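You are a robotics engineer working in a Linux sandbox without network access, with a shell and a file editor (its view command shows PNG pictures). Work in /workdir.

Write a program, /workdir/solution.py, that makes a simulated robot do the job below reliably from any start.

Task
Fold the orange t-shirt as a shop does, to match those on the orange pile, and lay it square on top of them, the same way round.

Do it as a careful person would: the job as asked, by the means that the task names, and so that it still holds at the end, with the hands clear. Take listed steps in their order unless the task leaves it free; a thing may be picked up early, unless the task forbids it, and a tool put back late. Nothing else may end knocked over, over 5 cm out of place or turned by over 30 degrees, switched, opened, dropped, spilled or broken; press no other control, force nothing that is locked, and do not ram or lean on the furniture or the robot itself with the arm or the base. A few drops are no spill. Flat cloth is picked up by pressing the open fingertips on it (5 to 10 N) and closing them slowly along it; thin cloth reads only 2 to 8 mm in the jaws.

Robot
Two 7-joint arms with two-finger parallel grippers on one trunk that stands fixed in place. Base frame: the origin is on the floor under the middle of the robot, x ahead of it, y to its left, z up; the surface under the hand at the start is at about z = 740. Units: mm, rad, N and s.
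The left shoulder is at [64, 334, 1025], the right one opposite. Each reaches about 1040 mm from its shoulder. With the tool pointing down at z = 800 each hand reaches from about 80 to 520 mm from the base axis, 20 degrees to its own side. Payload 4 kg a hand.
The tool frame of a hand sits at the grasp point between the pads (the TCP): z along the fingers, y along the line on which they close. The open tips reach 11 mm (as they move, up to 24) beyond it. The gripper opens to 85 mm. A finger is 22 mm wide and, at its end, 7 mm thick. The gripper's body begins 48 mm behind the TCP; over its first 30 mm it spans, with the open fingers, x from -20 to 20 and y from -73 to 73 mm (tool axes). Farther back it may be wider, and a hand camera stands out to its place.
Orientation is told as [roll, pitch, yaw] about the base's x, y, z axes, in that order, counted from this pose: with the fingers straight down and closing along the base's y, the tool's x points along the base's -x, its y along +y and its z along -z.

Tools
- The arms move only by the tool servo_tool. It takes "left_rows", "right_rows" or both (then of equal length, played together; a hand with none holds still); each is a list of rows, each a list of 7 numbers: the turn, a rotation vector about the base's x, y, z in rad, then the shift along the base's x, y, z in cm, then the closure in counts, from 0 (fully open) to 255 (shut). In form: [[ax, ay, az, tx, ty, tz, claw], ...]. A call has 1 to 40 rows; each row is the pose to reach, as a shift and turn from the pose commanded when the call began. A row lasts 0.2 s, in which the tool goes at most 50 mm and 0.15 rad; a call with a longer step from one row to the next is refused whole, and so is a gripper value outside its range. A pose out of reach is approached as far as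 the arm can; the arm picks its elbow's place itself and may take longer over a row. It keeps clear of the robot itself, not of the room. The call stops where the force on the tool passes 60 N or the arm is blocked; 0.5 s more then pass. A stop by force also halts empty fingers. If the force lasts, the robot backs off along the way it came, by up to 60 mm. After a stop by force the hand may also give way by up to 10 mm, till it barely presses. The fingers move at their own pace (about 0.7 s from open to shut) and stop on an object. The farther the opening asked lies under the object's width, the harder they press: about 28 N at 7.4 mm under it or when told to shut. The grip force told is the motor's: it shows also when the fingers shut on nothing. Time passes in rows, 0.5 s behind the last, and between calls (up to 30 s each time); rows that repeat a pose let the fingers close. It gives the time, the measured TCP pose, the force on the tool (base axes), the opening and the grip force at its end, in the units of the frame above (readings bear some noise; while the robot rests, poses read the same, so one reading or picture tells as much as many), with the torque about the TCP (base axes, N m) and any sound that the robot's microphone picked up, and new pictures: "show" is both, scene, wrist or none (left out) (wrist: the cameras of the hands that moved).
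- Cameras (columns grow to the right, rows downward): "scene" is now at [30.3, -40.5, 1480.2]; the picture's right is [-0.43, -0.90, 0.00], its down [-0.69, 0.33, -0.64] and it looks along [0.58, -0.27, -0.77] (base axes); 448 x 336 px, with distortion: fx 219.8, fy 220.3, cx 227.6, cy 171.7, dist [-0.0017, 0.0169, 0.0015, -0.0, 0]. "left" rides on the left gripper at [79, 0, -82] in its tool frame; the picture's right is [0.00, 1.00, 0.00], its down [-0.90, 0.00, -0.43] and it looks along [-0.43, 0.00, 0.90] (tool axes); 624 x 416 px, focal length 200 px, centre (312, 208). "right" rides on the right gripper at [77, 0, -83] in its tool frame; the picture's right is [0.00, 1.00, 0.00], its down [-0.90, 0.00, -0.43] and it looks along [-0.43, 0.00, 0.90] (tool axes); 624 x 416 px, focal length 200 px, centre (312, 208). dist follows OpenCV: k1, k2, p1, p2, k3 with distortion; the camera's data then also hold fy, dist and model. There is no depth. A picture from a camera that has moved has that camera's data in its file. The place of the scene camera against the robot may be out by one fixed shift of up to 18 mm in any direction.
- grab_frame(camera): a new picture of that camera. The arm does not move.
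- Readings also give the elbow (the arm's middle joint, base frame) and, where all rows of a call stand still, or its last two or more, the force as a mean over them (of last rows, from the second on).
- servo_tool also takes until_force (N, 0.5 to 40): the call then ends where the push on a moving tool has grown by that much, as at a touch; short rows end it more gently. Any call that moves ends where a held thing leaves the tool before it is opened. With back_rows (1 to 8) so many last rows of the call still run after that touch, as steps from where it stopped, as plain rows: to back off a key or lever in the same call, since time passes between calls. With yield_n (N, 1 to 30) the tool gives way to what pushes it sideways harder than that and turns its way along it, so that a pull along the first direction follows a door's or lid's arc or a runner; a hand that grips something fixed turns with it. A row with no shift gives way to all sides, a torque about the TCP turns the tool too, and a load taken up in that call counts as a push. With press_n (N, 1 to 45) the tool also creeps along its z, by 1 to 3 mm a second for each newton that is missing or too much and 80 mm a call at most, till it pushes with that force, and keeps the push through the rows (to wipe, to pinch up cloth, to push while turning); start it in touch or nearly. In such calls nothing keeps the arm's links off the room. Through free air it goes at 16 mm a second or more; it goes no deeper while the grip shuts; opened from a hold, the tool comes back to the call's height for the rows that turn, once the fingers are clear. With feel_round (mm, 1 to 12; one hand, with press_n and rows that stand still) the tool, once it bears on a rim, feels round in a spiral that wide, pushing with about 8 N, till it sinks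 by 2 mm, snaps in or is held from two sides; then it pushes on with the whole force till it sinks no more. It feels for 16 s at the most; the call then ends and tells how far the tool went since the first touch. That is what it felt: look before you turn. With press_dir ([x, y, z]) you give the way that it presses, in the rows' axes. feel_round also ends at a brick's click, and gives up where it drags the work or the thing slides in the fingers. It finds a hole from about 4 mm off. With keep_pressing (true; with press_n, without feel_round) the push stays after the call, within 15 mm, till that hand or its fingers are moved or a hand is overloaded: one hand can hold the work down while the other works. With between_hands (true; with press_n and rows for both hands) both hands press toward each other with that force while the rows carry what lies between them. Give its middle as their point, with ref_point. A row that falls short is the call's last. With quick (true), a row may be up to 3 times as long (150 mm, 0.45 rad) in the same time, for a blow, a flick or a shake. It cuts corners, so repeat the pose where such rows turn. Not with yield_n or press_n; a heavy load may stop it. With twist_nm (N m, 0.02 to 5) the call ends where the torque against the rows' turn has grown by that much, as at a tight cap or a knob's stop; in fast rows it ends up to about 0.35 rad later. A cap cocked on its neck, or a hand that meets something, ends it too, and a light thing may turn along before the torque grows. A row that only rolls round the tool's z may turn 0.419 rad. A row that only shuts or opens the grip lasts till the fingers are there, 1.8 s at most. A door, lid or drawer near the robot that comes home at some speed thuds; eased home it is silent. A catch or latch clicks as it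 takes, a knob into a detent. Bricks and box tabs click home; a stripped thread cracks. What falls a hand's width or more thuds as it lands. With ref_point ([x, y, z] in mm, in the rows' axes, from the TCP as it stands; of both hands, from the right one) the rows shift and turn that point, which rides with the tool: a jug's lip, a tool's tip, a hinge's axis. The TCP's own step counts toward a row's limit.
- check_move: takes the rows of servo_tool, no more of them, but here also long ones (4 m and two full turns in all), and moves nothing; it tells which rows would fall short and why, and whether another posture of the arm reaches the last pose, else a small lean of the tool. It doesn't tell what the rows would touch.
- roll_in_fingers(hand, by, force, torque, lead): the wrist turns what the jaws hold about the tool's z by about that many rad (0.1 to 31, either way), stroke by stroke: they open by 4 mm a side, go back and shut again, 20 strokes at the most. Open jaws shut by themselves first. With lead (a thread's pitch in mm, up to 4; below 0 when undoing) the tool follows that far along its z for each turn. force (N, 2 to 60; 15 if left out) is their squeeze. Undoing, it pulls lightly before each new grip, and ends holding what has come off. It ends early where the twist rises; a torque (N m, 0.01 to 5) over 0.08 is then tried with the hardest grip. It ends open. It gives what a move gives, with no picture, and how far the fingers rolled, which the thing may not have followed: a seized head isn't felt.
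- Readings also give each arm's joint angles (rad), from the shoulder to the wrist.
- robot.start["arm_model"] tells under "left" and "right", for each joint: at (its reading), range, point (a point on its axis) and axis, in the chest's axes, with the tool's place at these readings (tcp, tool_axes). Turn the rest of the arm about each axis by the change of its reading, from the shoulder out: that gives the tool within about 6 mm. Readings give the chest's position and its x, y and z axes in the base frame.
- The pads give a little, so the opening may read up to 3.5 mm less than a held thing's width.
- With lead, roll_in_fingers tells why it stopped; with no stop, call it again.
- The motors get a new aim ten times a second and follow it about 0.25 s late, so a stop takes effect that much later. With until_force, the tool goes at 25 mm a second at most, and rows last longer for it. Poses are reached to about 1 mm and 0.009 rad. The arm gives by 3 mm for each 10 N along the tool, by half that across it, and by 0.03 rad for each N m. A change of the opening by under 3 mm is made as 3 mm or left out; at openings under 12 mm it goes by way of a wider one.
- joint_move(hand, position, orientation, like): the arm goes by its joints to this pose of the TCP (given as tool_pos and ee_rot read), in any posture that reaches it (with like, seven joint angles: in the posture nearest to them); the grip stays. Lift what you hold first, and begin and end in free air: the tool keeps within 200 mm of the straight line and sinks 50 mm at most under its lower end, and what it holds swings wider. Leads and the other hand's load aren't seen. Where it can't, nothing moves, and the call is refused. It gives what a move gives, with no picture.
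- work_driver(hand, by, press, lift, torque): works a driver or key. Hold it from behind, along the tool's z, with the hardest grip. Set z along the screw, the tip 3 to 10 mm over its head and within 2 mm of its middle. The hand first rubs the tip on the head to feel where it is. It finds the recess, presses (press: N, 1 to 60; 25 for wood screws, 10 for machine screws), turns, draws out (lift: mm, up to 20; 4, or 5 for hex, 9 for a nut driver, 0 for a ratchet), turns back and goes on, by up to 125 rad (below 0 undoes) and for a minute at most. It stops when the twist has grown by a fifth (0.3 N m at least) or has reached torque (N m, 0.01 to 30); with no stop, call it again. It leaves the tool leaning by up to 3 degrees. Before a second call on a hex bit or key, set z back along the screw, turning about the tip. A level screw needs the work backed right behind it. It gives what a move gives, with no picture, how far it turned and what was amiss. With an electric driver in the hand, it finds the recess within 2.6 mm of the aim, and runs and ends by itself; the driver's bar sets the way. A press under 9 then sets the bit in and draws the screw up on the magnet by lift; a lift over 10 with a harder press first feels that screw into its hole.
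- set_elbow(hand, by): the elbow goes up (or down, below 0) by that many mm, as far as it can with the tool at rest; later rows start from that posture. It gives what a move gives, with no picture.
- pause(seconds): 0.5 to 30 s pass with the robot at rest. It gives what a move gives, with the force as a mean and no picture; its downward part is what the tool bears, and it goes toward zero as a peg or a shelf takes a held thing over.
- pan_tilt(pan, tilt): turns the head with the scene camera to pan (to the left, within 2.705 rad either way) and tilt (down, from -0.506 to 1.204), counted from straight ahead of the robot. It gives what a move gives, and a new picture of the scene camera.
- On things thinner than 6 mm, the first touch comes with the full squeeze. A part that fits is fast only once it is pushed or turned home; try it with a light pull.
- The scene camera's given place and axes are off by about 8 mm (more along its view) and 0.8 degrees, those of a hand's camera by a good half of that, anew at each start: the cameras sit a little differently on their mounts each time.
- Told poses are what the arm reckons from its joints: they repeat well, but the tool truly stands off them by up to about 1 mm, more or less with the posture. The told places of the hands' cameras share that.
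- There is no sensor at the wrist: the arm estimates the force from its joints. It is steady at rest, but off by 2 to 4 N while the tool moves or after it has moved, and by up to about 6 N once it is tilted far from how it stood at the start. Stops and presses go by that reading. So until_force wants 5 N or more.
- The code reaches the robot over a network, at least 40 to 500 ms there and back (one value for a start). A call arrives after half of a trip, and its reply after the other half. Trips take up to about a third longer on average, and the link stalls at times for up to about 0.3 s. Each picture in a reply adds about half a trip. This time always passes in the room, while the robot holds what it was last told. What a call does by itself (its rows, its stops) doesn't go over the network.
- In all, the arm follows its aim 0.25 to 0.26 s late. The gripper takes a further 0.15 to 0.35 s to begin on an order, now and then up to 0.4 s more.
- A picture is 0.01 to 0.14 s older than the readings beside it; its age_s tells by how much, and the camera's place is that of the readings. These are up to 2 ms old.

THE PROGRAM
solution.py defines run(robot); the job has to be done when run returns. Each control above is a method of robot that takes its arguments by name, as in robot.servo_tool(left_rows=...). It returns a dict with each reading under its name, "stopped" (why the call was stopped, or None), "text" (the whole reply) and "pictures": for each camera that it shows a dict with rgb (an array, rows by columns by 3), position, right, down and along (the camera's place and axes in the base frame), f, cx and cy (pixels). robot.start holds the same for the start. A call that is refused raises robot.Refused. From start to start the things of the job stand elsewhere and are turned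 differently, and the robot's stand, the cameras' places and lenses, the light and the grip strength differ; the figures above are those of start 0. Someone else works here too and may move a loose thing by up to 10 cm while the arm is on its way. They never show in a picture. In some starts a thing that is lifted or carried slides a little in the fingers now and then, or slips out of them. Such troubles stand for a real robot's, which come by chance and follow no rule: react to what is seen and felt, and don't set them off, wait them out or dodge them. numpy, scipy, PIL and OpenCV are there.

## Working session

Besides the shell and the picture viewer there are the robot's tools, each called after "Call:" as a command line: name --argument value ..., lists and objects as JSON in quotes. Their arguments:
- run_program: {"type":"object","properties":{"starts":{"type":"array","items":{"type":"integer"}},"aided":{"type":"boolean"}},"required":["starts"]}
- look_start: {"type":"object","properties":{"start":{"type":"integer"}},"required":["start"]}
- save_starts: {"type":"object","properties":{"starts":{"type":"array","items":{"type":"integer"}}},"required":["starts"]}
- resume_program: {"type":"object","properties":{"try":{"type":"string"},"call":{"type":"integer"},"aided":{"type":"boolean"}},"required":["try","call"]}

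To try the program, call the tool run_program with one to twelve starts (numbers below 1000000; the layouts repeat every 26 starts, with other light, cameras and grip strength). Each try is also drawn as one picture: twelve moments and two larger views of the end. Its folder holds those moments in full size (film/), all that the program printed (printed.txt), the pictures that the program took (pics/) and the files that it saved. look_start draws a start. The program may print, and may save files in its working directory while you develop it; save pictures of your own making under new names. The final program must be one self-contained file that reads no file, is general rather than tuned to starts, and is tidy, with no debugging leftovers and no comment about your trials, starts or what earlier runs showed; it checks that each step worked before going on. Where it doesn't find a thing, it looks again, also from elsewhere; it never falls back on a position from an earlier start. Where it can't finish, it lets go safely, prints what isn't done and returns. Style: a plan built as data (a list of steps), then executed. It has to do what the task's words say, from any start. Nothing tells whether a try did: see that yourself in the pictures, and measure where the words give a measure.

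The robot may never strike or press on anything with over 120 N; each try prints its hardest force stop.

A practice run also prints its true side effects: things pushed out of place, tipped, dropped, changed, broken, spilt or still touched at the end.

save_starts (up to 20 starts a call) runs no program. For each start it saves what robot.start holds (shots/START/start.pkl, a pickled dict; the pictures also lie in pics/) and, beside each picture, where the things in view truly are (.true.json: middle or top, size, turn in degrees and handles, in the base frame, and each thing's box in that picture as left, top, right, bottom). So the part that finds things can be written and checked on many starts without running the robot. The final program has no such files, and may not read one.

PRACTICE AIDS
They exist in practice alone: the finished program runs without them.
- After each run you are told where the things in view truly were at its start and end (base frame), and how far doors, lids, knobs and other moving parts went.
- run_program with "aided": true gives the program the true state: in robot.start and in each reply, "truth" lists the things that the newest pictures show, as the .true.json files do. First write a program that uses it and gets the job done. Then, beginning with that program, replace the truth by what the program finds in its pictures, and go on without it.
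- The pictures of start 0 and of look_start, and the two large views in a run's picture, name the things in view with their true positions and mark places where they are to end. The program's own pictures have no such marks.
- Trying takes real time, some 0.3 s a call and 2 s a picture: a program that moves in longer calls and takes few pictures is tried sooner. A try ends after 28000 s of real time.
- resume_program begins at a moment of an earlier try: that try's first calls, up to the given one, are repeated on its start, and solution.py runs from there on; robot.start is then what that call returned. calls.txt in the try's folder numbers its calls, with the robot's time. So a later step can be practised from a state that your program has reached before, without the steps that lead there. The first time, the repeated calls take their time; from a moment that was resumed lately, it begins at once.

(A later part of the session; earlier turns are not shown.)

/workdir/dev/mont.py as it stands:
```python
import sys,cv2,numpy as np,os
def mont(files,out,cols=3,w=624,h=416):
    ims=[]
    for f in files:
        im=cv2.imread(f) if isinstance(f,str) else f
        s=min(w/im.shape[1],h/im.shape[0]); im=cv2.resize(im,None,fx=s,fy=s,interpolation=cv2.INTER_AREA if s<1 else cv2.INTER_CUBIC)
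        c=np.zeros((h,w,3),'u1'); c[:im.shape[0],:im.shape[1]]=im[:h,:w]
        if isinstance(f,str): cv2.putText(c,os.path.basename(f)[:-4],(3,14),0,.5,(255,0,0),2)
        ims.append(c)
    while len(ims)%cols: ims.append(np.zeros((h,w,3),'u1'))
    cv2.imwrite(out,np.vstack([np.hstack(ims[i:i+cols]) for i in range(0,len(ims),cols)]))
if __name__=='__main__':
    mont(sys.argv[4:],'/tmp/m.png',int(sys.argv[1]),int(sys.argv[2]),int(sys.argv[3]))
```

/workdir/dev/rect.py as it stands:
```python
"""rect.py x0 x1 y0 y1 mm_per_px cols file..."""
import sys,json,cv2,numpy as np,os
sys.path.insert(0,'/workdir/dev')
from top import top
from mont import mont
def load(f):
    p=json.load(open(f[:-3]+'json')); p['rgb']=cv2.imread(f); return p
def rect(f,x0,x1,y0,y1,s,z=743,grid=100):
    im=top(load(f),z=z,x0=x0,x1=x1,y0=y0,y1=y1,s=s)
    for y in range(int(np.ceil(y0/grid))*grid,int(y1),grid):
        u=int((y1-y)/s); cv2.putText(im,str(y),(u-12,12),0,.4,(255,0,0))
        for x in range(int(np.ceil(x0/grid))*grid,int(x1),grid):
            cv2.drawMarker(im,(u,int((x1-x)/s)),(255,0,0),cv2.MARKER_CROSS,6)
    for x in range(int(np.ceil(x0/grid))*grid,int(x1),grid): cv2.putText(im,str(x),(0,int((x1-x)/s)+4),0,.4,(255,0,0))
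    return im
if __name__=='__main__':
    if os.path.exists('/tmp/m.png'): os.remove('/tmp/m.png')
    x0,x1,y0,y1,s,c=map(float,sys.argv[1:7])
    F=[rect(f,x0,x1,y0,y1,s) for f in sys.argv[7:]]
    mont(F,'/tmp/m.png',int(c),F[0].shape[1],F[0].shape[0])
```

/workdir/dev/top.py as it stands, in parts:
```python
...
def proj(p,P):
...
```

View /tmp/m.png

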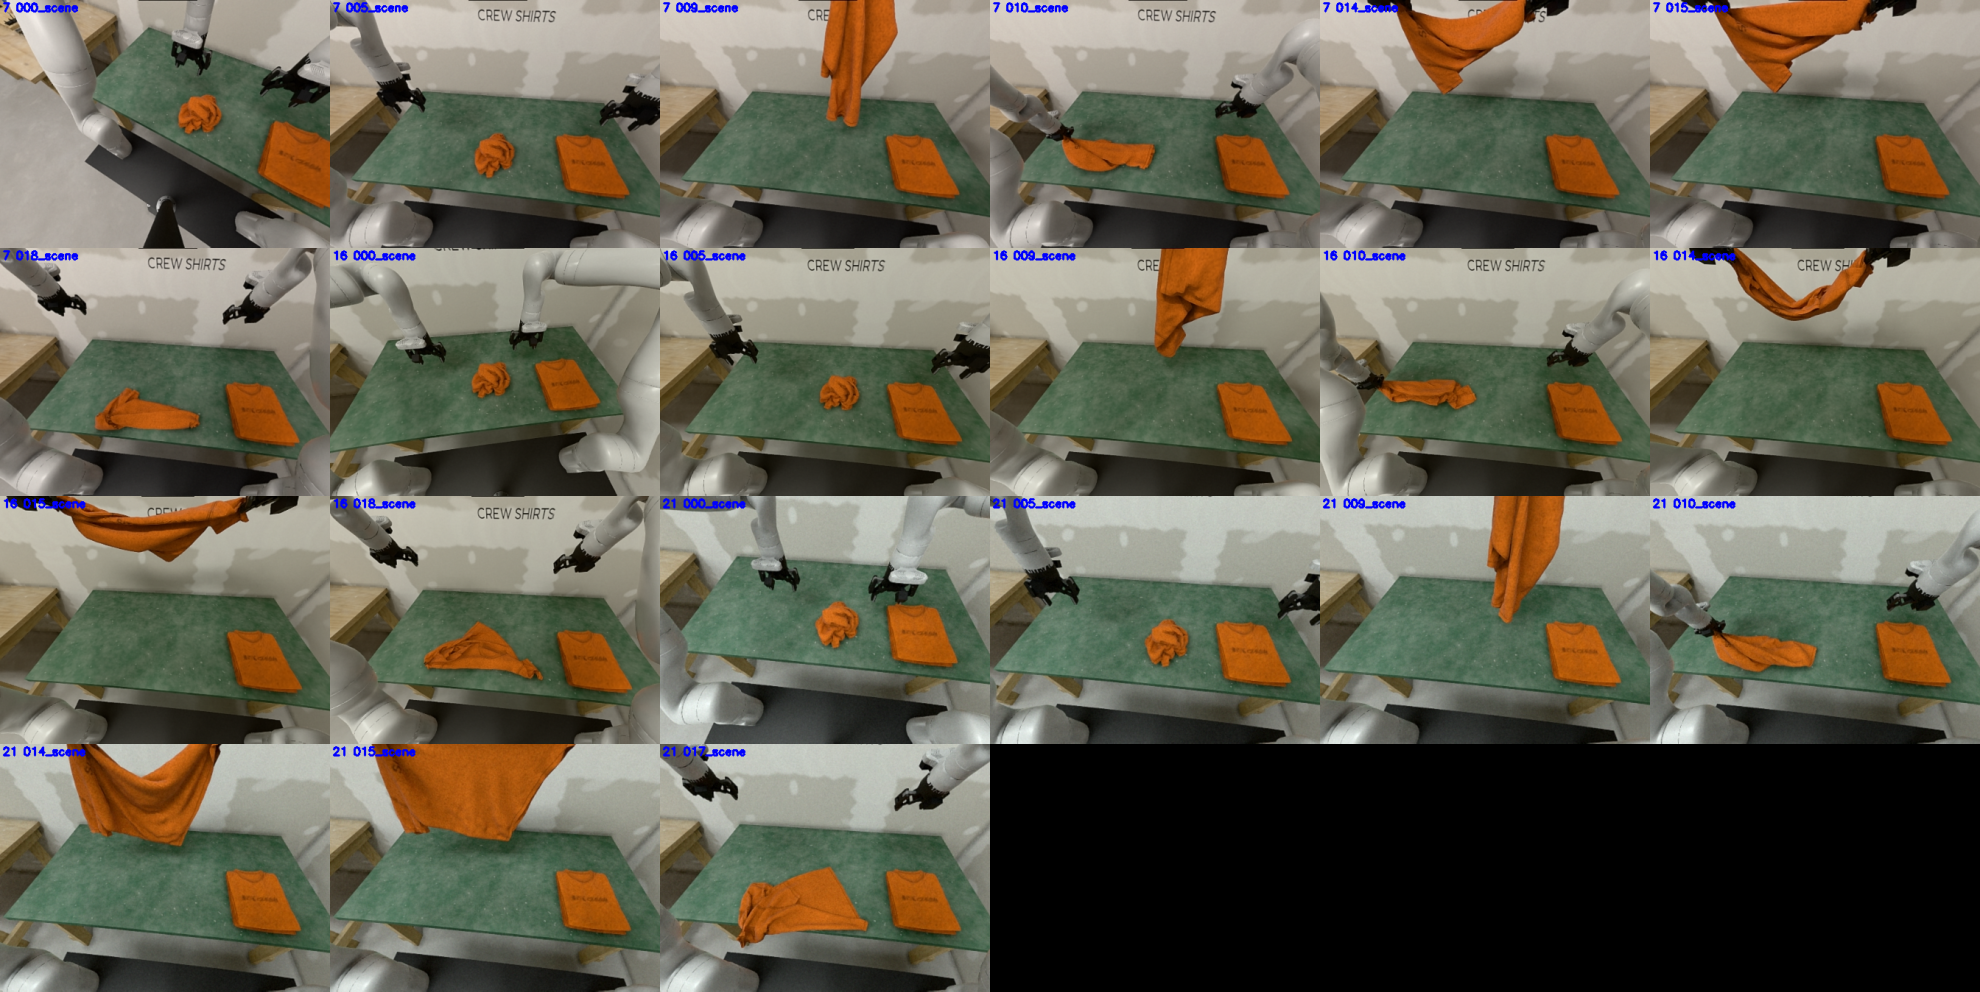

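```bash
cd /workdir; for r in 007 008 009 010 011 012 013; do echo "== $r"; head -c 1500 runs/${r}_start21/printed.txt | cut -c1-150 | head -12; awk '/^def run/{f=1} f' runs/${r}_start21/solution.py | grep -E "lay|pinch\(|fold" | cut -c1-230 | head -5; done 2>/dev/null | head -130
```

```text
== 007
[  42| 90.6] pinch    l [763, -101, 824] F[0, 1, 0] g4.5 r [305, -79, 822] F[-1, 2, 0] g5.1 
      T [[340, 344, 751], [302, -80, 806], [743, -70, 757], [809, 395, 760]] neck [887, 103, 742] open 0.79 top 827.0
span 458.44311533711567
[  85| 94.1] up       l [700, 358, 1360] F[2, 0, 0] g4.5 r [700, -100, 1359] F[-1, 0, -3] g5.1 
   SHORT left 19 0.01 [-0.012, 0.312, 0.344, 0.827, -0.33, 1.173, 0.244] []
   SHORT right 20 0.01 [-2.463, -0.51, -1.85, 0.757, -1.033, 1.37, 0.492] []
[ 124| 97.5] stretch  l [701, 420, 1359] F[1, -3, -1] g3.9 r [700, -160, 1359] F[0, 2, -3] g5.7 STOP stopped in row 5 (right hand): the force on the t
      T [[682, -178, 922], [711, -157, 1346], [700, 408, 1270], [677, 330, 761]] neck [775, 452, 1097] open 0.09 top 1363.0
span 564.5008714402421
   SHORT left 97 1.2 [-0.508, 0.449, -0.358, 2.536, -0.518, -0.325, 0.545] ['left hand out of reach, approached as far as the arm can: row 17 (row 17:
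   SHORT right 87 0.08 [-2.084, -0.77, -2.075, 2.084, -1.244, 0.752, 1.21] ['left hand out of reach, approached as far as the arm can: row 17 (row 17:
[ 174|102.0] lay      l [415, 412, 824] F[2, -3, 0] g3.6 r [467, -154, 818] F[1, 3, 0] g5.1 
    pinch(b, {L_: (a, d, .5, None), R_: (c, -Y, .7, None)}, show='wrist', lift=60)
    b.go('lay', pair(930, 1330, yc, span, 60, -30), pair(880, 1220, yc, span, 50, -30), pair(460, 830, yc, span, 15, -30), {**pair(360, 778, yc, span, 15, -30), 'speed': 200})
        Rs = pinch(b, tg, look='wrist', show='wrist')
        fold(b, start, end, Rs, Re, .8)
    Rs = pinch(b, {h: (p, -u, 1., None)}, look='wrist', show='wrist')
== 008
{'left': Aim(tip=array([ 599.7121492 ,  362.14783641, 1190.0277752 ]), yaw=-90.3478773410414, lean=array([6.30410986, 0.2487862 ]), firm=True, gap=85.
[  82| 90.3] pinch      l[766, 397, 901] F[0, 0, 3] g45.3 r[351, 285, 895] F[-2, 6, 0] g44.7 STOP stopped in row 8 (left hand): the arm was blocked (a
   SHORT left 136 [-0.34, 1.15, -0.948, 0.646, 0.826, 1.442, 0.319] ['left hand out of reach, approached as far as the arm can: row 8 (row 8: the arm 
   SHORT right 146 [-1.717, -1.045, -2.365, 0.805, -0.501, 1.34, 1.995] ['left hand out of reach, approached as far as the arm can: row 8 (row 8: the 
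Traceback (most recent call last):
  File "solution.py", line 374, in run
    pinch(A, {LEFT: Gri
== 009
[-0.056, 0.539, 0.023, 0.63, -0.016, 1.862, 1.646] [274.9, 347.0, 1385.7]
[-2.515, -0.677, -2.14, 0.531, -0.71, 1.892, 1.435] [268.1, -161.1, 1349.1]
[ 116| 90.3] pinch      l[786, 387, 789] F[0, 1, 0] g3.6 r[322, 324, 788] F[-2, 1, -1] g4.5  
[ 197| 95.1] run        l[422, 430, 1512] F[0, -1, 1] g3.9 r[422, -45, 1436] F[-2, 2, -6] g4.5  pic
      T [[462, -59, 1427], [442, -75, 1018], [462, 330, 828], [445, 428, 1515]] neck [452, 489, 1167] open 0.1 top 1515.0
[ 219| 96.7] run        l[422, 442, 1512] F[0, -2, 0] g3.9 r[422, -58, 1435] F[0, 3, 0] g4.5 STOP stopped in row 2 (right hand): the force on the tool
      T [[462, -72, 1426], [436, -98, 1017], [433, 316, 837], [445, 440, 1515]] neck [451, 493, 1165] open 0.1 top 1515.0
w 479.61857856753255
[ 319|104.9] run        l[853, 431, 936] F[0, -2, -1] g3.9 r[823, -50, 847] F[0, 4, -2] g4.5  pic
      T [[858, -63, 828], [543, -63, 741], [327, 338, 741], [876, 432, 928]] neck [602, 452, 742] open 0.76 top 932.0
    pinch(A, {LEFT: Grip(vec(795, 385), unit(vec(.3, 1)), .9), RIGHT: Grip(vec(322, 335), -X, .7, 40)})
== 010
[ 230|101.0] run        l[667, 436, 976] F[0, -3, 0] g3.9 r[666, -54, 886] F[-1, 2, -2] g4.5  pic
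      T [[701, -67, 866], [415, -78, 742], [332, 298, 741], [690, 436, 968]] neck [466, 473, 742] open 0.63 top 972.0
[ 255|102.7] run        l[888, 437, 955] F[0, -3, -1] g3.9 r[885, -55, 865] F[-1, 3, -2] g4.5  pic
      T [[923, -68, 850], [576, -130, 742], [378, 305, 741], [910, 437, 947]] neck [672, 500, 742] open 0.78 top 951.0
[ 282|106.5] run        l[403, 424, 1497] F[0, -2, -2] g3.9 r[409, -40, 1302] F[0, 4, -2] g4.5  pic
   SHORT left 33 [-0.74, 0.101, 0.061, 0.375, -0.705, 2.058, 0.264] ['left hand out of reach, approached as far as the arm can: row 12 (row 12: joint 
      T [[443, -54, 1281], [407, -59, 890], [424, 391, 802], [427, 423, 1495]] neck [474, 401, 1144] open 0.11 top 1495.0
Traceback (most recent call last):
== 011
[  56| 90.2] pinch      l[824, 353, 787] F[-1, 1, 3] g2.1 r[314, 324, 788] F[-3, 0, -2] g6.0  
[  99| 94.6] run        l[507, 343, 1411] F[0, 0, 0] g2.1 r[504, -145, 1383] F[-1, 2, -4] g4.5  
[ 130| 97.9] run        l[508, 396, 1410] F[1, -6, -1] g2.1 r[504, -196, 1383] F[-1, 7, -2] g4.8 STOP stopped in row 4 (right hand): the force on the 
      T [[547, -200, 1361], [519, -224, 957], [536, 246, 814], [480, 323, 1317]] neck [518, 407, 1150] open 0.11 top 1397.0
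S 581.864304161486
[ 177|102.5] run        l[887, 389, 892] F[1, -4, 0] g2.1 r[851, -190, 854] F[-2, 6, -2] g4.8  pic
      T [[887, -195, 823], [475, -215, 742], [408, 268, 741], [836, 325, 806]] neck [725, 426, 742] open 0.78 top 879.0
axis 88.19750830560626 [ 704.39748206 -228.67590169] 688.026889009434
[ 195|104.2] run        l[728, 395, 781] F[1, -5, 0] g2.1 r[771, -186, 782] F[-2, 6, -1] g4.8  pic
      T [[806, -191, 750], [475, -215, 742], [408, 268, 741], [749, 325, 743]] neck [725, 426, 742] open 0.67 top 784.0
[ 231|109.4] release    l[536, 464, 1134] F[2, -1, 0] g85.2 r[538, -184, 1131] F[-1, 1, -2] g84.9  pic
      T [[782, -188, 752], [475, -215, 742], [408, 268, 741], [745, 317, 745]] neck [726, 425, 742] open 0.67 top 791.0
    pinch(A, {LEFT: Grip(vec(832, 338), unit(vec(.9, .45)), .8, 40), RIGHT: Grip(vec(314, 335), -X, .7, 40)})
    pinch(A, grips)
== 012
[ 375|123.5] run        r[447, -560, 1131] F[1, 2, -1] g85.2  
[ 410|129.3] pinch      l[666, -184, 790] F[1, -1, -1] g3.9  
[ 435|131.3] run        l[688, 75, 1001] F[0, 0, -1] g3.9  pic
      T [[671, 20, 750], [673, 48, 982], [707, 257, 757], [745, 317, 745]] neck [726, 424, 742] open 0.29 top 994.0
[ 459|133.3] run        l[710, 334, 792] F[1, 0, 2] g3.9  pic
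      T [[677, 118, 767], [675, 342, 794], [708, 258, 756], [745, 317, 745]] neck [725, 424, 742] open 0.25 top 821.0
[ 493|137.1] release    l[586, 480, 1151] F[1, 0, 0] g85.2 r[587, -79, 1150] F[0, 3, -2] g85.2  pic
      T [[677, 117, 766], [670, 347, 783], [708, 257, 756], [745, 317, 745]] neck [725, 424, 742] open 0.25 top 820.0
    pinch(A, {LEFT: Grip(p, -u, 1.)})
== 013
    pile [516.0, -412.0, 769.0] -89.0 0 [286.0, 372.0, 20.0] [760.0, 779.0]
    pile [522.0, -408.0, 749.0] -91.0 0 [286.0, 372.0, 20.0] [736.0, 762.0]
[  44|127.5] run        r[519, -595, 756] F[-3, 2, -1] g85.2  pic
      T [[782, -188, 752], [632, -221, 752], [707, 257, 757], [745, 317, 745]] neck [725, 424, 742] open 0.46 top 791.0
[  49|130.4] run        r[519, -540, 757] F[-1, 0, -1] g85.2  pic
      T [[782, -188, 752], [632, -221, 752], [707, 257, 757], [745, 317, 745]] neck [725, 424, 742] open 0.46 top 791.0
    pile [519.0, -385.0, 749.0] -90.0 0 [286.0, 372.0, 20.0] [736.0, 762.0]
    pile [516.0, -385.0, 769.0] -88.0 0 [286.0, 372.0, 20.0] [760.0, 779.0]
[  65|132.0] run        r[519, -440, 756] F[-1, 0, -2] g85.2  pic
      T [[771, -189, 752], [632, -142, 755], [707, 257, 757], [745, 317, 745]] neck [725, 424, 742] open 0.44 top 791.0
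    pile [517.0, -285.0, 749.0] -90.0 0 [286.0, 372.0, 20.0] [736.0, 762.0]
    pile [515.0, -285.0, 769.0] -88.0 0 [286.0, 372.0, 20.0] [760.0, 779.0]
```

```bash
cd /workdir; python3 - <<'E'
import glob,cv2,sys,re
sys.path.insert(0,'dev')
from mont import mont
F=[]
for r in ['006','007','008','009','010','011','012','013']:
    fs=sorted(glob.glob(f'runs/{r}_start21/pics/*_scene.png'))
    for f in fs[-5:]:
        im=cv2.imread(f); cv2.putText(im,r+' '+f.split('/')[-1][:3],(3,16),0,.6,(255,0,0),2); F.append(im)
print(len(F)); mont(F,'/tmp/m.png',7,280,210)
E
```

```text
32
```

View /tmp/m.png

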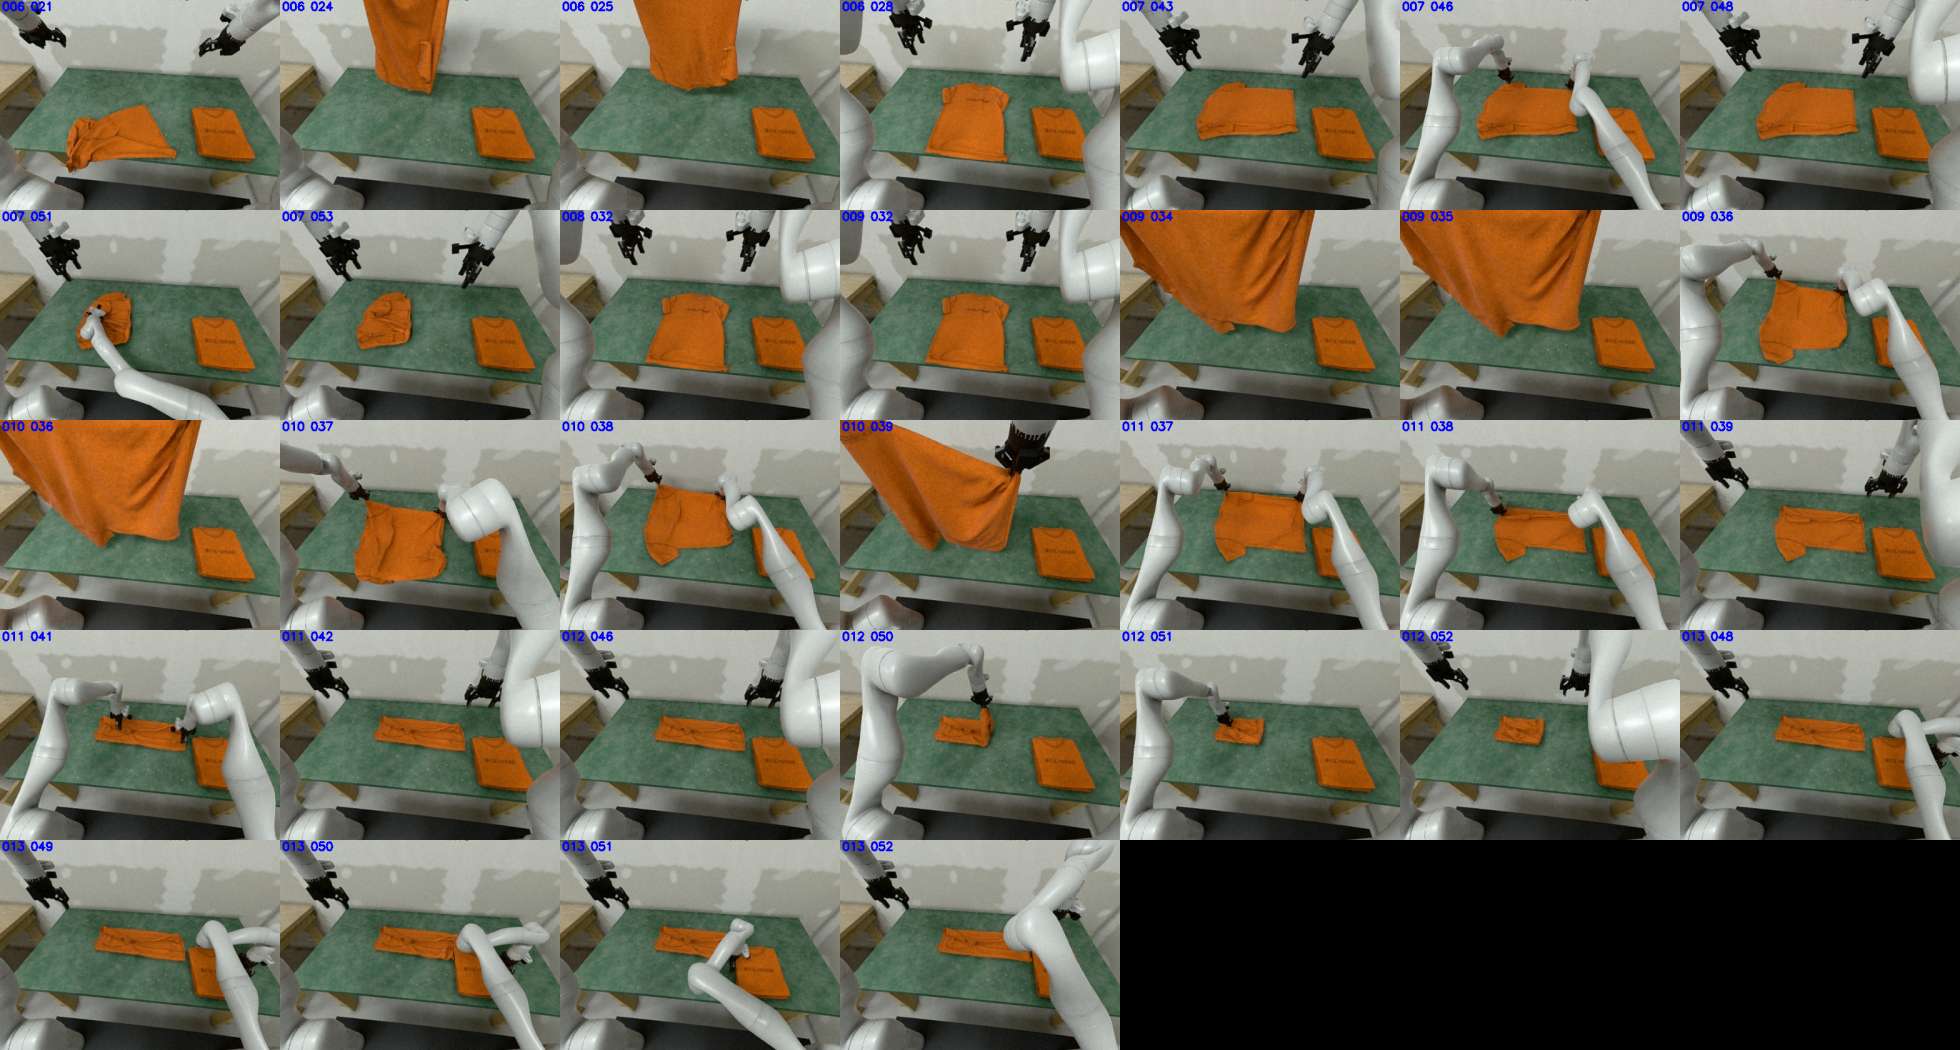

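```bash
cd /workdir; ls runs/011_start21/pics runs/007_start21/pics runs/006_start21/pics | grep png | tr '\n' ' '; python3 - <<'E'
import sys; sys.path.insert(0,'dev')
from rect import *
F=[rect('runs/011_start21/pics/039_left.png',330,900,-280,520,.85,z=743,grid=50),rect('runs/011_start21/pics/039_right.png',330,900,-280,520,.85,z=743,grid=50),
rect('runs/011_start21/pics/037_scene.png',330,900,-280,520,.85,z=743,grid=50),rect('runs/007_start21/pics/043_left.png',380,950,-280,520,.85,z=743,grid=50)]
mont(F,'/tmp/m.png',2,F[0].shape[1],F[0].shape[0])
E
```

```text
021_left.png 021_right.png 021_scene.png 022_left.png 022_right.png 024_left.png 024_right.png 024_scene.png 025_left.png 025_right.png 025_scene.png 028_left.png 028_right.png 028_scene.png 031_left.png 031_right.png 031_scene.png 032_left.png 032_right.png 035_left.png 035_right.png 035_scene.png 037_left.png 037_right.png 037_scene.png 038_left.png 038_right.png 039_left.png 039_right.png 041_left.png 041_right.png 041_scene.png 043_left.png 043_right.png 043_scene.png 044_left.png 044_right.png 045_left.png 045_right.png 046_left.png 046_right.png 046_scene.png 048_left.png 048_right.png 048_scene.png 049_right.png 050_right.png 051_right.png 051_scene.png 053_left.png 053_right.png 053_scene.png 032_left.png 032_right.png 032_scene.png 036_scene.png 037_scene.png 038_scene.png 039_left.png 039_right.png 039_scene.png 041_scene.png 042_left.png 042_right.png 042_scene.png 
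```

View /tmp/m.png

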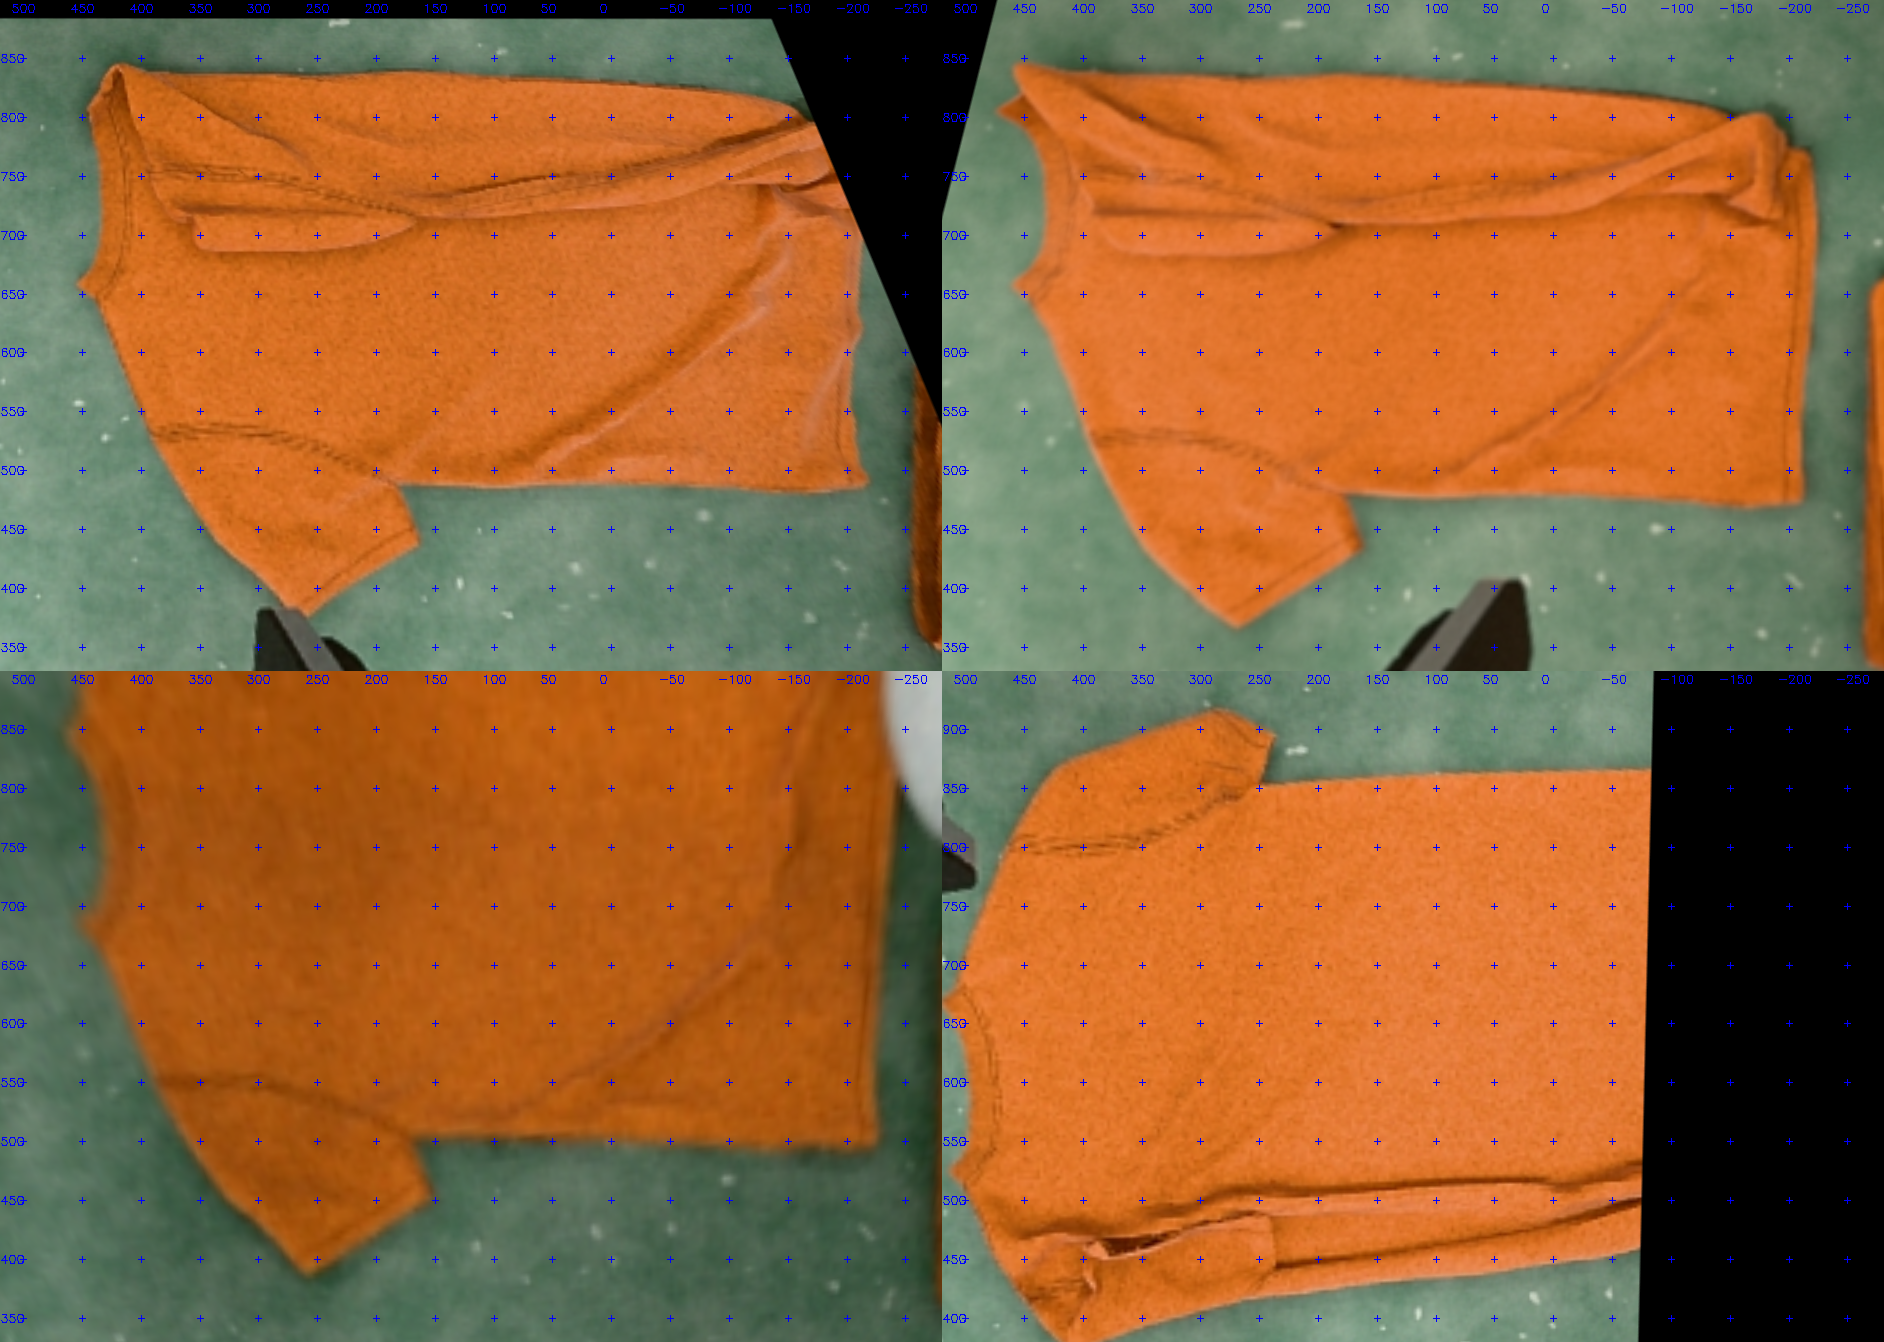

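```bash
cd /workdir; python3 - <<'E'
import sys,pickle,json,cv2,numpy as np
sys.path.insert(0,'dev')
from mont import mont
from top import proj
F=[]
for f,Y0,x0 in [('runs/021_start21/pics/066_right.png',-750,280),('runs/021_start21/pics/059_right.png',-750,280),('runs/021_start21/pics/059_scene.png',-750,280),('runs/011_start21/pics/039_right.png',-750,280)]:
    p=json.load(open(f[:-3]+'json')); im=cv2.imread(f); k=1.5 if im.shape[1]>500 else 2.0
    im=cv2.resize(im,None,fx=k,fy=k)
    for d,c in [(50,(255,0,0)),(200,(0,0,255)),(400,(0,160,0)),(600,(255,0,255))]:
        P=np.array([[x0+850,Y0-d,z] for z in range(0,1500,30)]+[[x,Y0-d,0] for x in range(0,1130,30)],float)
        u,v=proj(p,P)
        for a,b in zip(u,v): cv2.circle(im,(int(a*k),int(b*k)),1,c,-1)
    F.append(im)
mont(F,'/tmp/m.png',2,936,640)
E
```

```text
(no output)
```

View /tmp/m.png

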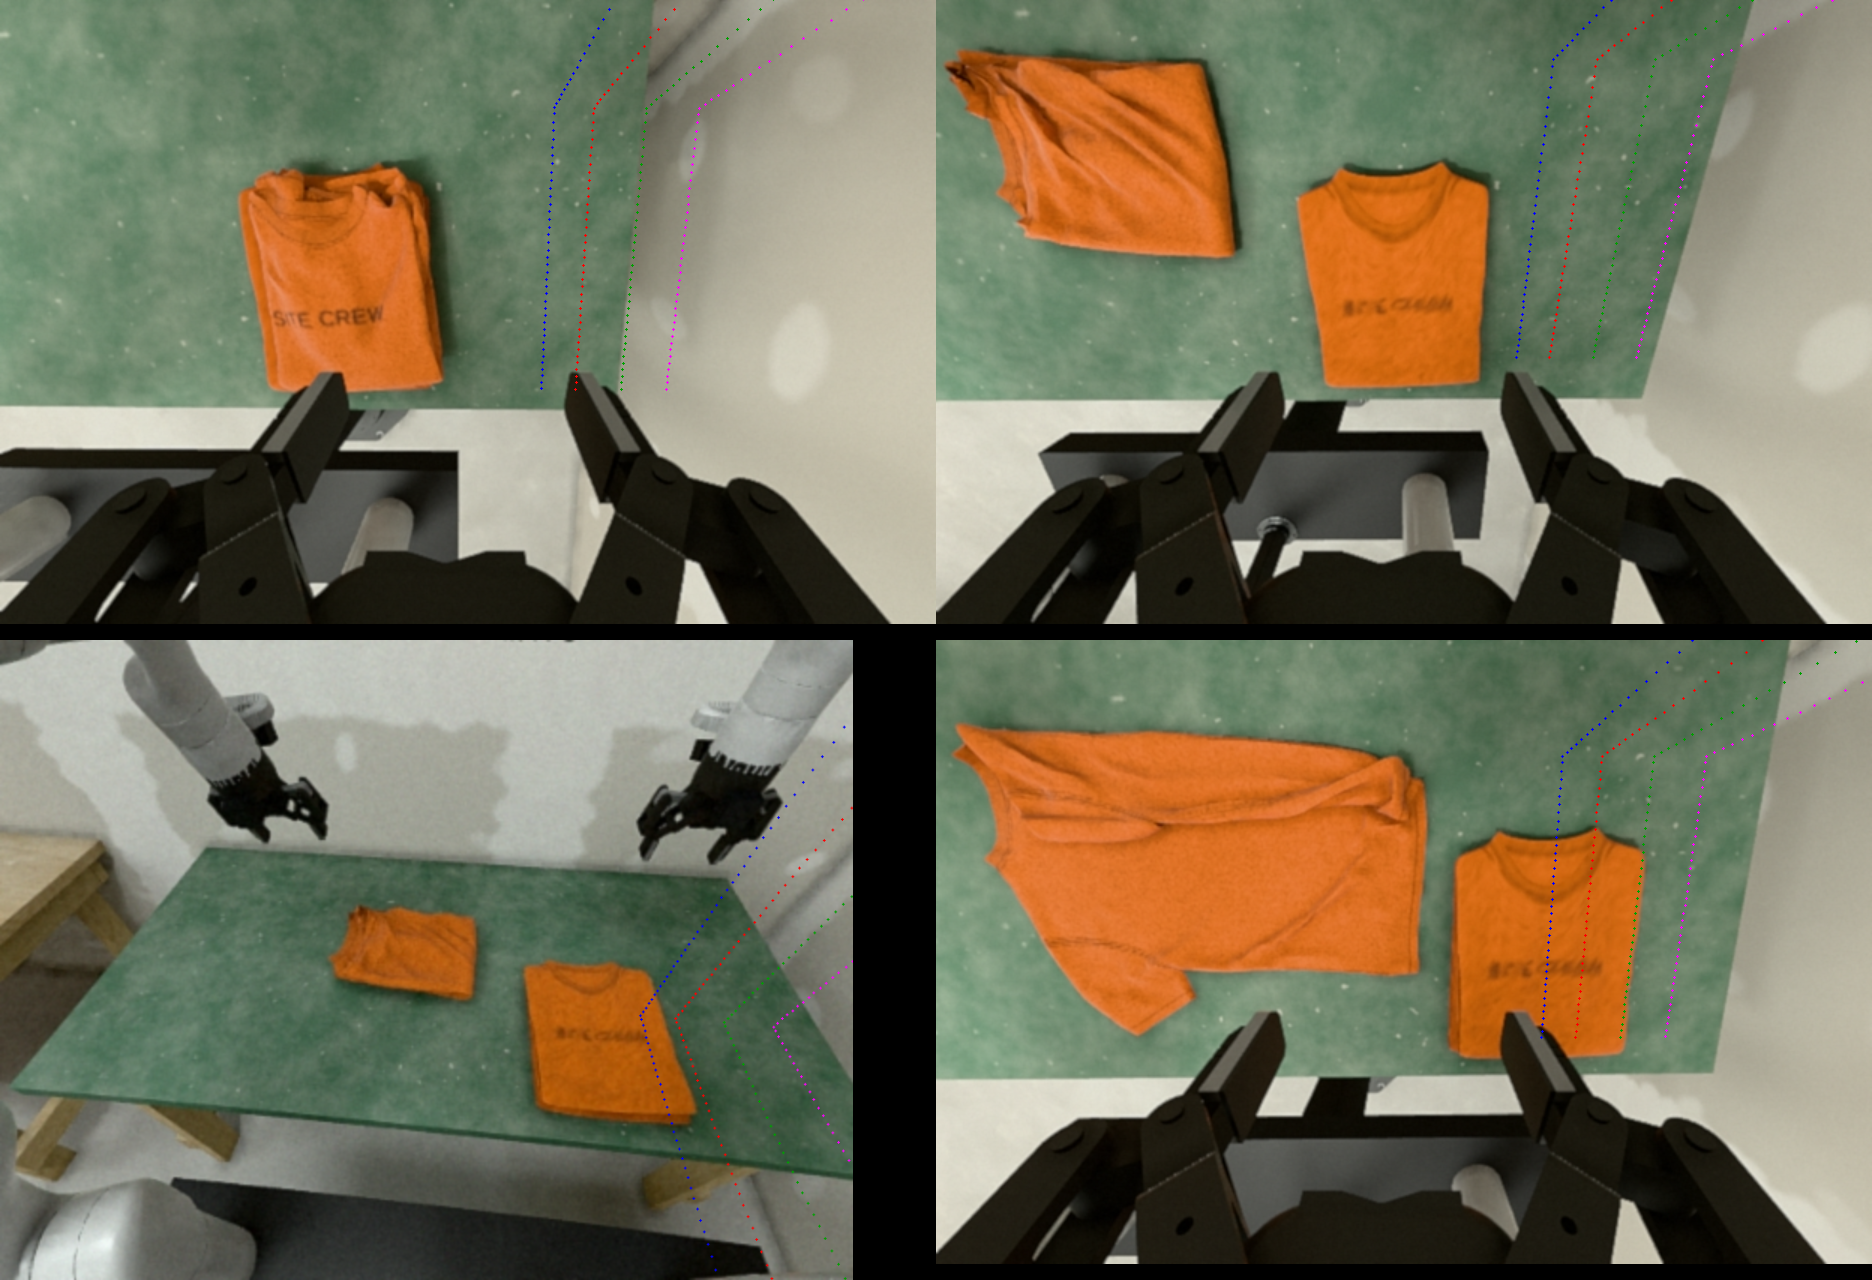

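```bash
cd /workdir; python3 - <<'E'
import sys,pickle,json,cv2,numpy as np
sys.path.insert(0,'dev')
from mont import mont
from top import proj
F=[]
for s,Y0,x0 in [(4,-250,181),(17,-351,280)]:
  d=pickle.load(open(f'shots/{s}/start.pkl','rb'))
  print(s,d['right_tool_pos'],d['right_elbow'],d['left_tool_pos'],d['head pan, tilt'])
  for c in ['scene','left','right']:
    p=d['pictures'][c]; im=p['rgb'][:,:,::-1].copy()
    for dd,col in [(200,(0,0,255))]:
        P=np.array([[x0+850,Y0-dd,z] for z in range(0,1500,30)]+[[x,Y0-dd,0] for x in range(0,1130,30)],float)
        u,v=proj(p,P)
        for a,b in zip(u,v): cv2.circle(im,(int(a),int(b)),1,col,-1)
    F.append(im)
mont(F,'/tmp/m.png',3,624,416)
print({k:(v if k!='rgb' else 0) for k,v in d['pictures']['scene'].items()}); print({k:(v if k!='rgb' else 0) for k,v in d['pictures']['left'].items()})
E
cat dev/mock.py dev/kin.py
```

```text
4 [374.5, 37.7, 1081.4] [171.0, -202.0, 1410.0] [398.8, 425.8, 1097.4] [0.831, 0.833]
17 [451.1, 88.4, 1065.5] [240.0, -145.1, 1357.1] [379.9, 551.0, 1109.1] [0.909, 0.887]
{'position': array([   2. ,   74.4, 1478.8]), 'right': array([ 0.7884, -0.6152,  0.    ]), 'down': array([-0.4766, -0.6108, -0.6322]), 'along': array([ 0.389 ,  0.4984, -0.7748]), 'f': 199.7, 'cx': 227.6, 'cy': 171.7, 'fy': 200.2, 'dist': array([-0.0017,  0.0169,  0.0015, -0.    ,  0.    ]), 'model': 'radial', 'age_s': 0.083, 'rgb': 0}
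{'position': array([ 303.4,  550.9, 1192.3]), 'right': array([3.e-04, 1.e+00, 3.e-04]), 'down': array([ 9.024e-01, -5.000e-04,  4.309e-01]), 'along': array([ 4.309e-01,  2.000e-04, -9.024e-01]), 'f': 200.0, 'cx': 312.0, 'cy': 208.0, 'age_s': 0.102, 'rgb': 0}
import sys,pickle,json,glob,numpy as np,importlib.util
from scipy.spatial.transform import Rotation as Rot
sys.path.insert(0,'/workdir/dev')
from kin import Arm
RD=np.diag([-1.,1,-1])
class Refused(Exception): pass
class Mock:
    Refused=Refused
    def __init__(s,n):
        s.start=pickle.load(open(f'/workdir/shots/{n}/start.pkl','rb'))
        s.start['truth']=[t for f in glob.glob(f'/workdir/shots/{n}/pics/*.true.json') for t in json.load(open(f))['things']]
        s.arm={h:Arm(h) for h in('left','right')}; s.q={h:np.array(s.start[h+'_joint angles']) for h in s.arm}; s.t=0; s.gap={h:85. for h in s.arm}
    def reply(s):
        d=dict(s.start); d['time']=s.t; d['text']=''
        for h in s.arm:
            p,R,_,_=s.arm[h].fk(s.q[h]); d[h+'_tool_pos']=p.tolist(); d[h+'_ee_rot']=Rot.from_matrix(R@RD).as_euler('xyz').tolist(); d[h+'_joint angles']=s.q[h].round(2).tolist(); d[h+'_finger_gap']=s.gap[h]; d[h+'_elbow']=s.arm[h].fk(s.q[h])[2][3].tolist()
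        return d
    def skel(s,h):
        p,R,P,A=s.arm[h].fk(s.q[h]); pts=[P[1],P[3],P[5],p-40*R[:,2]]; return np.vstack([np.linspace(a,b,10) for a,b in zip(pts,pts[1:])])
    def servo_tool(s,quick=False,**k):
        S={}
        for h in s.arm:
            rows=k.get(h+'_rows')
            if not rows: continue
            assert len(rows)<=40; n=len(rows)
            p0,R0,_,_=s.arm[h].fk(s.q[h]); prev=np.zeros(7); mx=0
            for i,r in enumerate(rows):
                r=np.array(r,float); f=3 if quick else 1
                assert np.linalg.norm(r[3:6]-prev[3:6])<=5*f and (Rot.from_rotvec(r[:3])*Rot.from_rotvec(prev[:3]).inv()).magnitude()<=.15*f,(i,r,prev)
                assert 0<=r[6]<=255
                prev=r; q,e=s.arm[h].ik(p0+10*r[3:6],Rot.from_rotvec(r[:3]).as_matrix()@R0,s.q[h])
                mx=max(mx,np.abs(q-s.q[h]).max()/.2); s.q[h]=q; S.setdefault(h,[]).append(s.skel(h))
                if e>3: print('   MOCK short',h,i,round(e),(p0+10*r[3:6]).round(),q.round(2))
            if mx>1.6: print('   MOCK joint speed',h,round(mx,2))
            s.gap[h]=max(4,85*(1-r[6]/255))
        s.t+=n*.2+.85
        from scipy.spatial.distance import cdist
        if len(S)==2: 
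            dm=min(cdist(a,b).min() for a,b in zip(S['left'],S['right']))
        else:
            o=[h for h in s.arm if h not in S][0]; ok=s.skel(o); dm=min(cdist(a,ok).min() for a in list(S.values())[0])
        if dm<175: print('   MOCK arms near',round(dm))
        return s.reply()
    def joint_move(s,hand,position,orientation,like):
        s.q[hand],e=s.arm[hand].ik(np.array(position),Rot.from_euler('xyz',orientation).as_matrix()@RD,like,100)
        if e>3: print('   MOCK joint_move short',e)
        s.t+=4; return s.reply()
    def set_elbow(s,hand,by):
        p,R,_,_=s.arm[hand].fk(s.q[hand]); s.q[hand]=s.arm[hand].ik(p,R,s.m.posture(hand,p+24*R[:,2],R)[0])[0]; s.t+=2; return s.reply()
    def grab_frame(s,**k): s.t+=.5; return s.reply()
    pan_tilt=pause=grab_frame
if __name__=='__main__':
    sp=importlib.util.spec_from_file_location('sol','/workdir/solution.py'); m=importlib.util.module_from_spec(sp); sp.loader.exec_module(m)
    for n in sys.argv[1:]:
        k=Mock(int(n.split(':')[0]))
        if ':' in n:
            for h,sg,y in (('left',1,362),('right',-1,-102)):
                ax=m.tool_axes(-sg*90,(0,-sg*15)); q=m.posture(h,np.array([600,y,1190.]),ax)[0]; k.q[h]=q
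            k.start=k.reply()
        k.m=m; m.run(k)
import numpy as np, pickle
from scipy.spatial.transform import Rotation as Rot
M=pickle.load(open('/workdir/shots/0/start.pkl','rb'))['arm_model']
CH=np.array([0,0,1024.7])
def rodr(a,t):
    K=np.array([[0,-a[2],a[1]],[a[2],0,-a[0]],[-a[1],a[0],0]]); return np.eye(3)+np.sin(t)*K+(1-np.cos(t))*K@K
class Arm:
    def __init__(s,h):
        m=M[h]; s.at=np.array(m['at']); s.rng=np.array(m['range']); s.pt=np.array(m['point'])+CH; s.ax=np.array(m['axis']); s.ax/=np.linalg.norm(s.ax,axis=1)[:,None]
        s.tcp=np.array(m['tcp'])+CH; s.R=np.array(m['tool_axes']).T
    def fk(s,q):
        R=np.eye(3); t=np.zeros(3); P=[];A=[]
        for i in range(7):
            P.append(R@s.pt[i]+t); A.append(R@s.ax[i])
            Ri=rodr(s.ax[i],q[i]-s.at[i]); t=t+R@(s.pt[i]-Ri@s.pt[i]); R=R@Ri
        return R@s.tcp+t,R@s.R,np.array(P),np.array(A)
    def ik(s,p,R,q,it=40):
        q=np.array(q,float)
        for k in range(it):
            pp,RR,P,A=s.fk(q)
            e=np.r_[p-pp,300*Rot.from_matrix(R@RR.T).as_rotvec()]
            if np.linalg.norm(e)<.2: break
            J=np.vstack([np.cross(A,pp-P).T,300*A.T])
            w=np.clip(np.minimum(q-s.rng[:,0],s.rng[:,1]-q)/.4,.03,1)
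            d=w*(J.T@np.linalg.solve((J*w)@J.T+100*np.eye(6),e))
            d*=min(1,.3/np.abs(d).max())
            q=np.clip(q+d,s.rng[:,0],s.rng[:,1])
        return q,np.linalg.norm(e)
if __name__=='__main__':
    for h in('left','right'):
        a=Arm(h); p,R,P,A=a.fk(np.zeros(7)); print(h,p.round(),R.round(2),P.round(),A.round(2),sep='\n')
```

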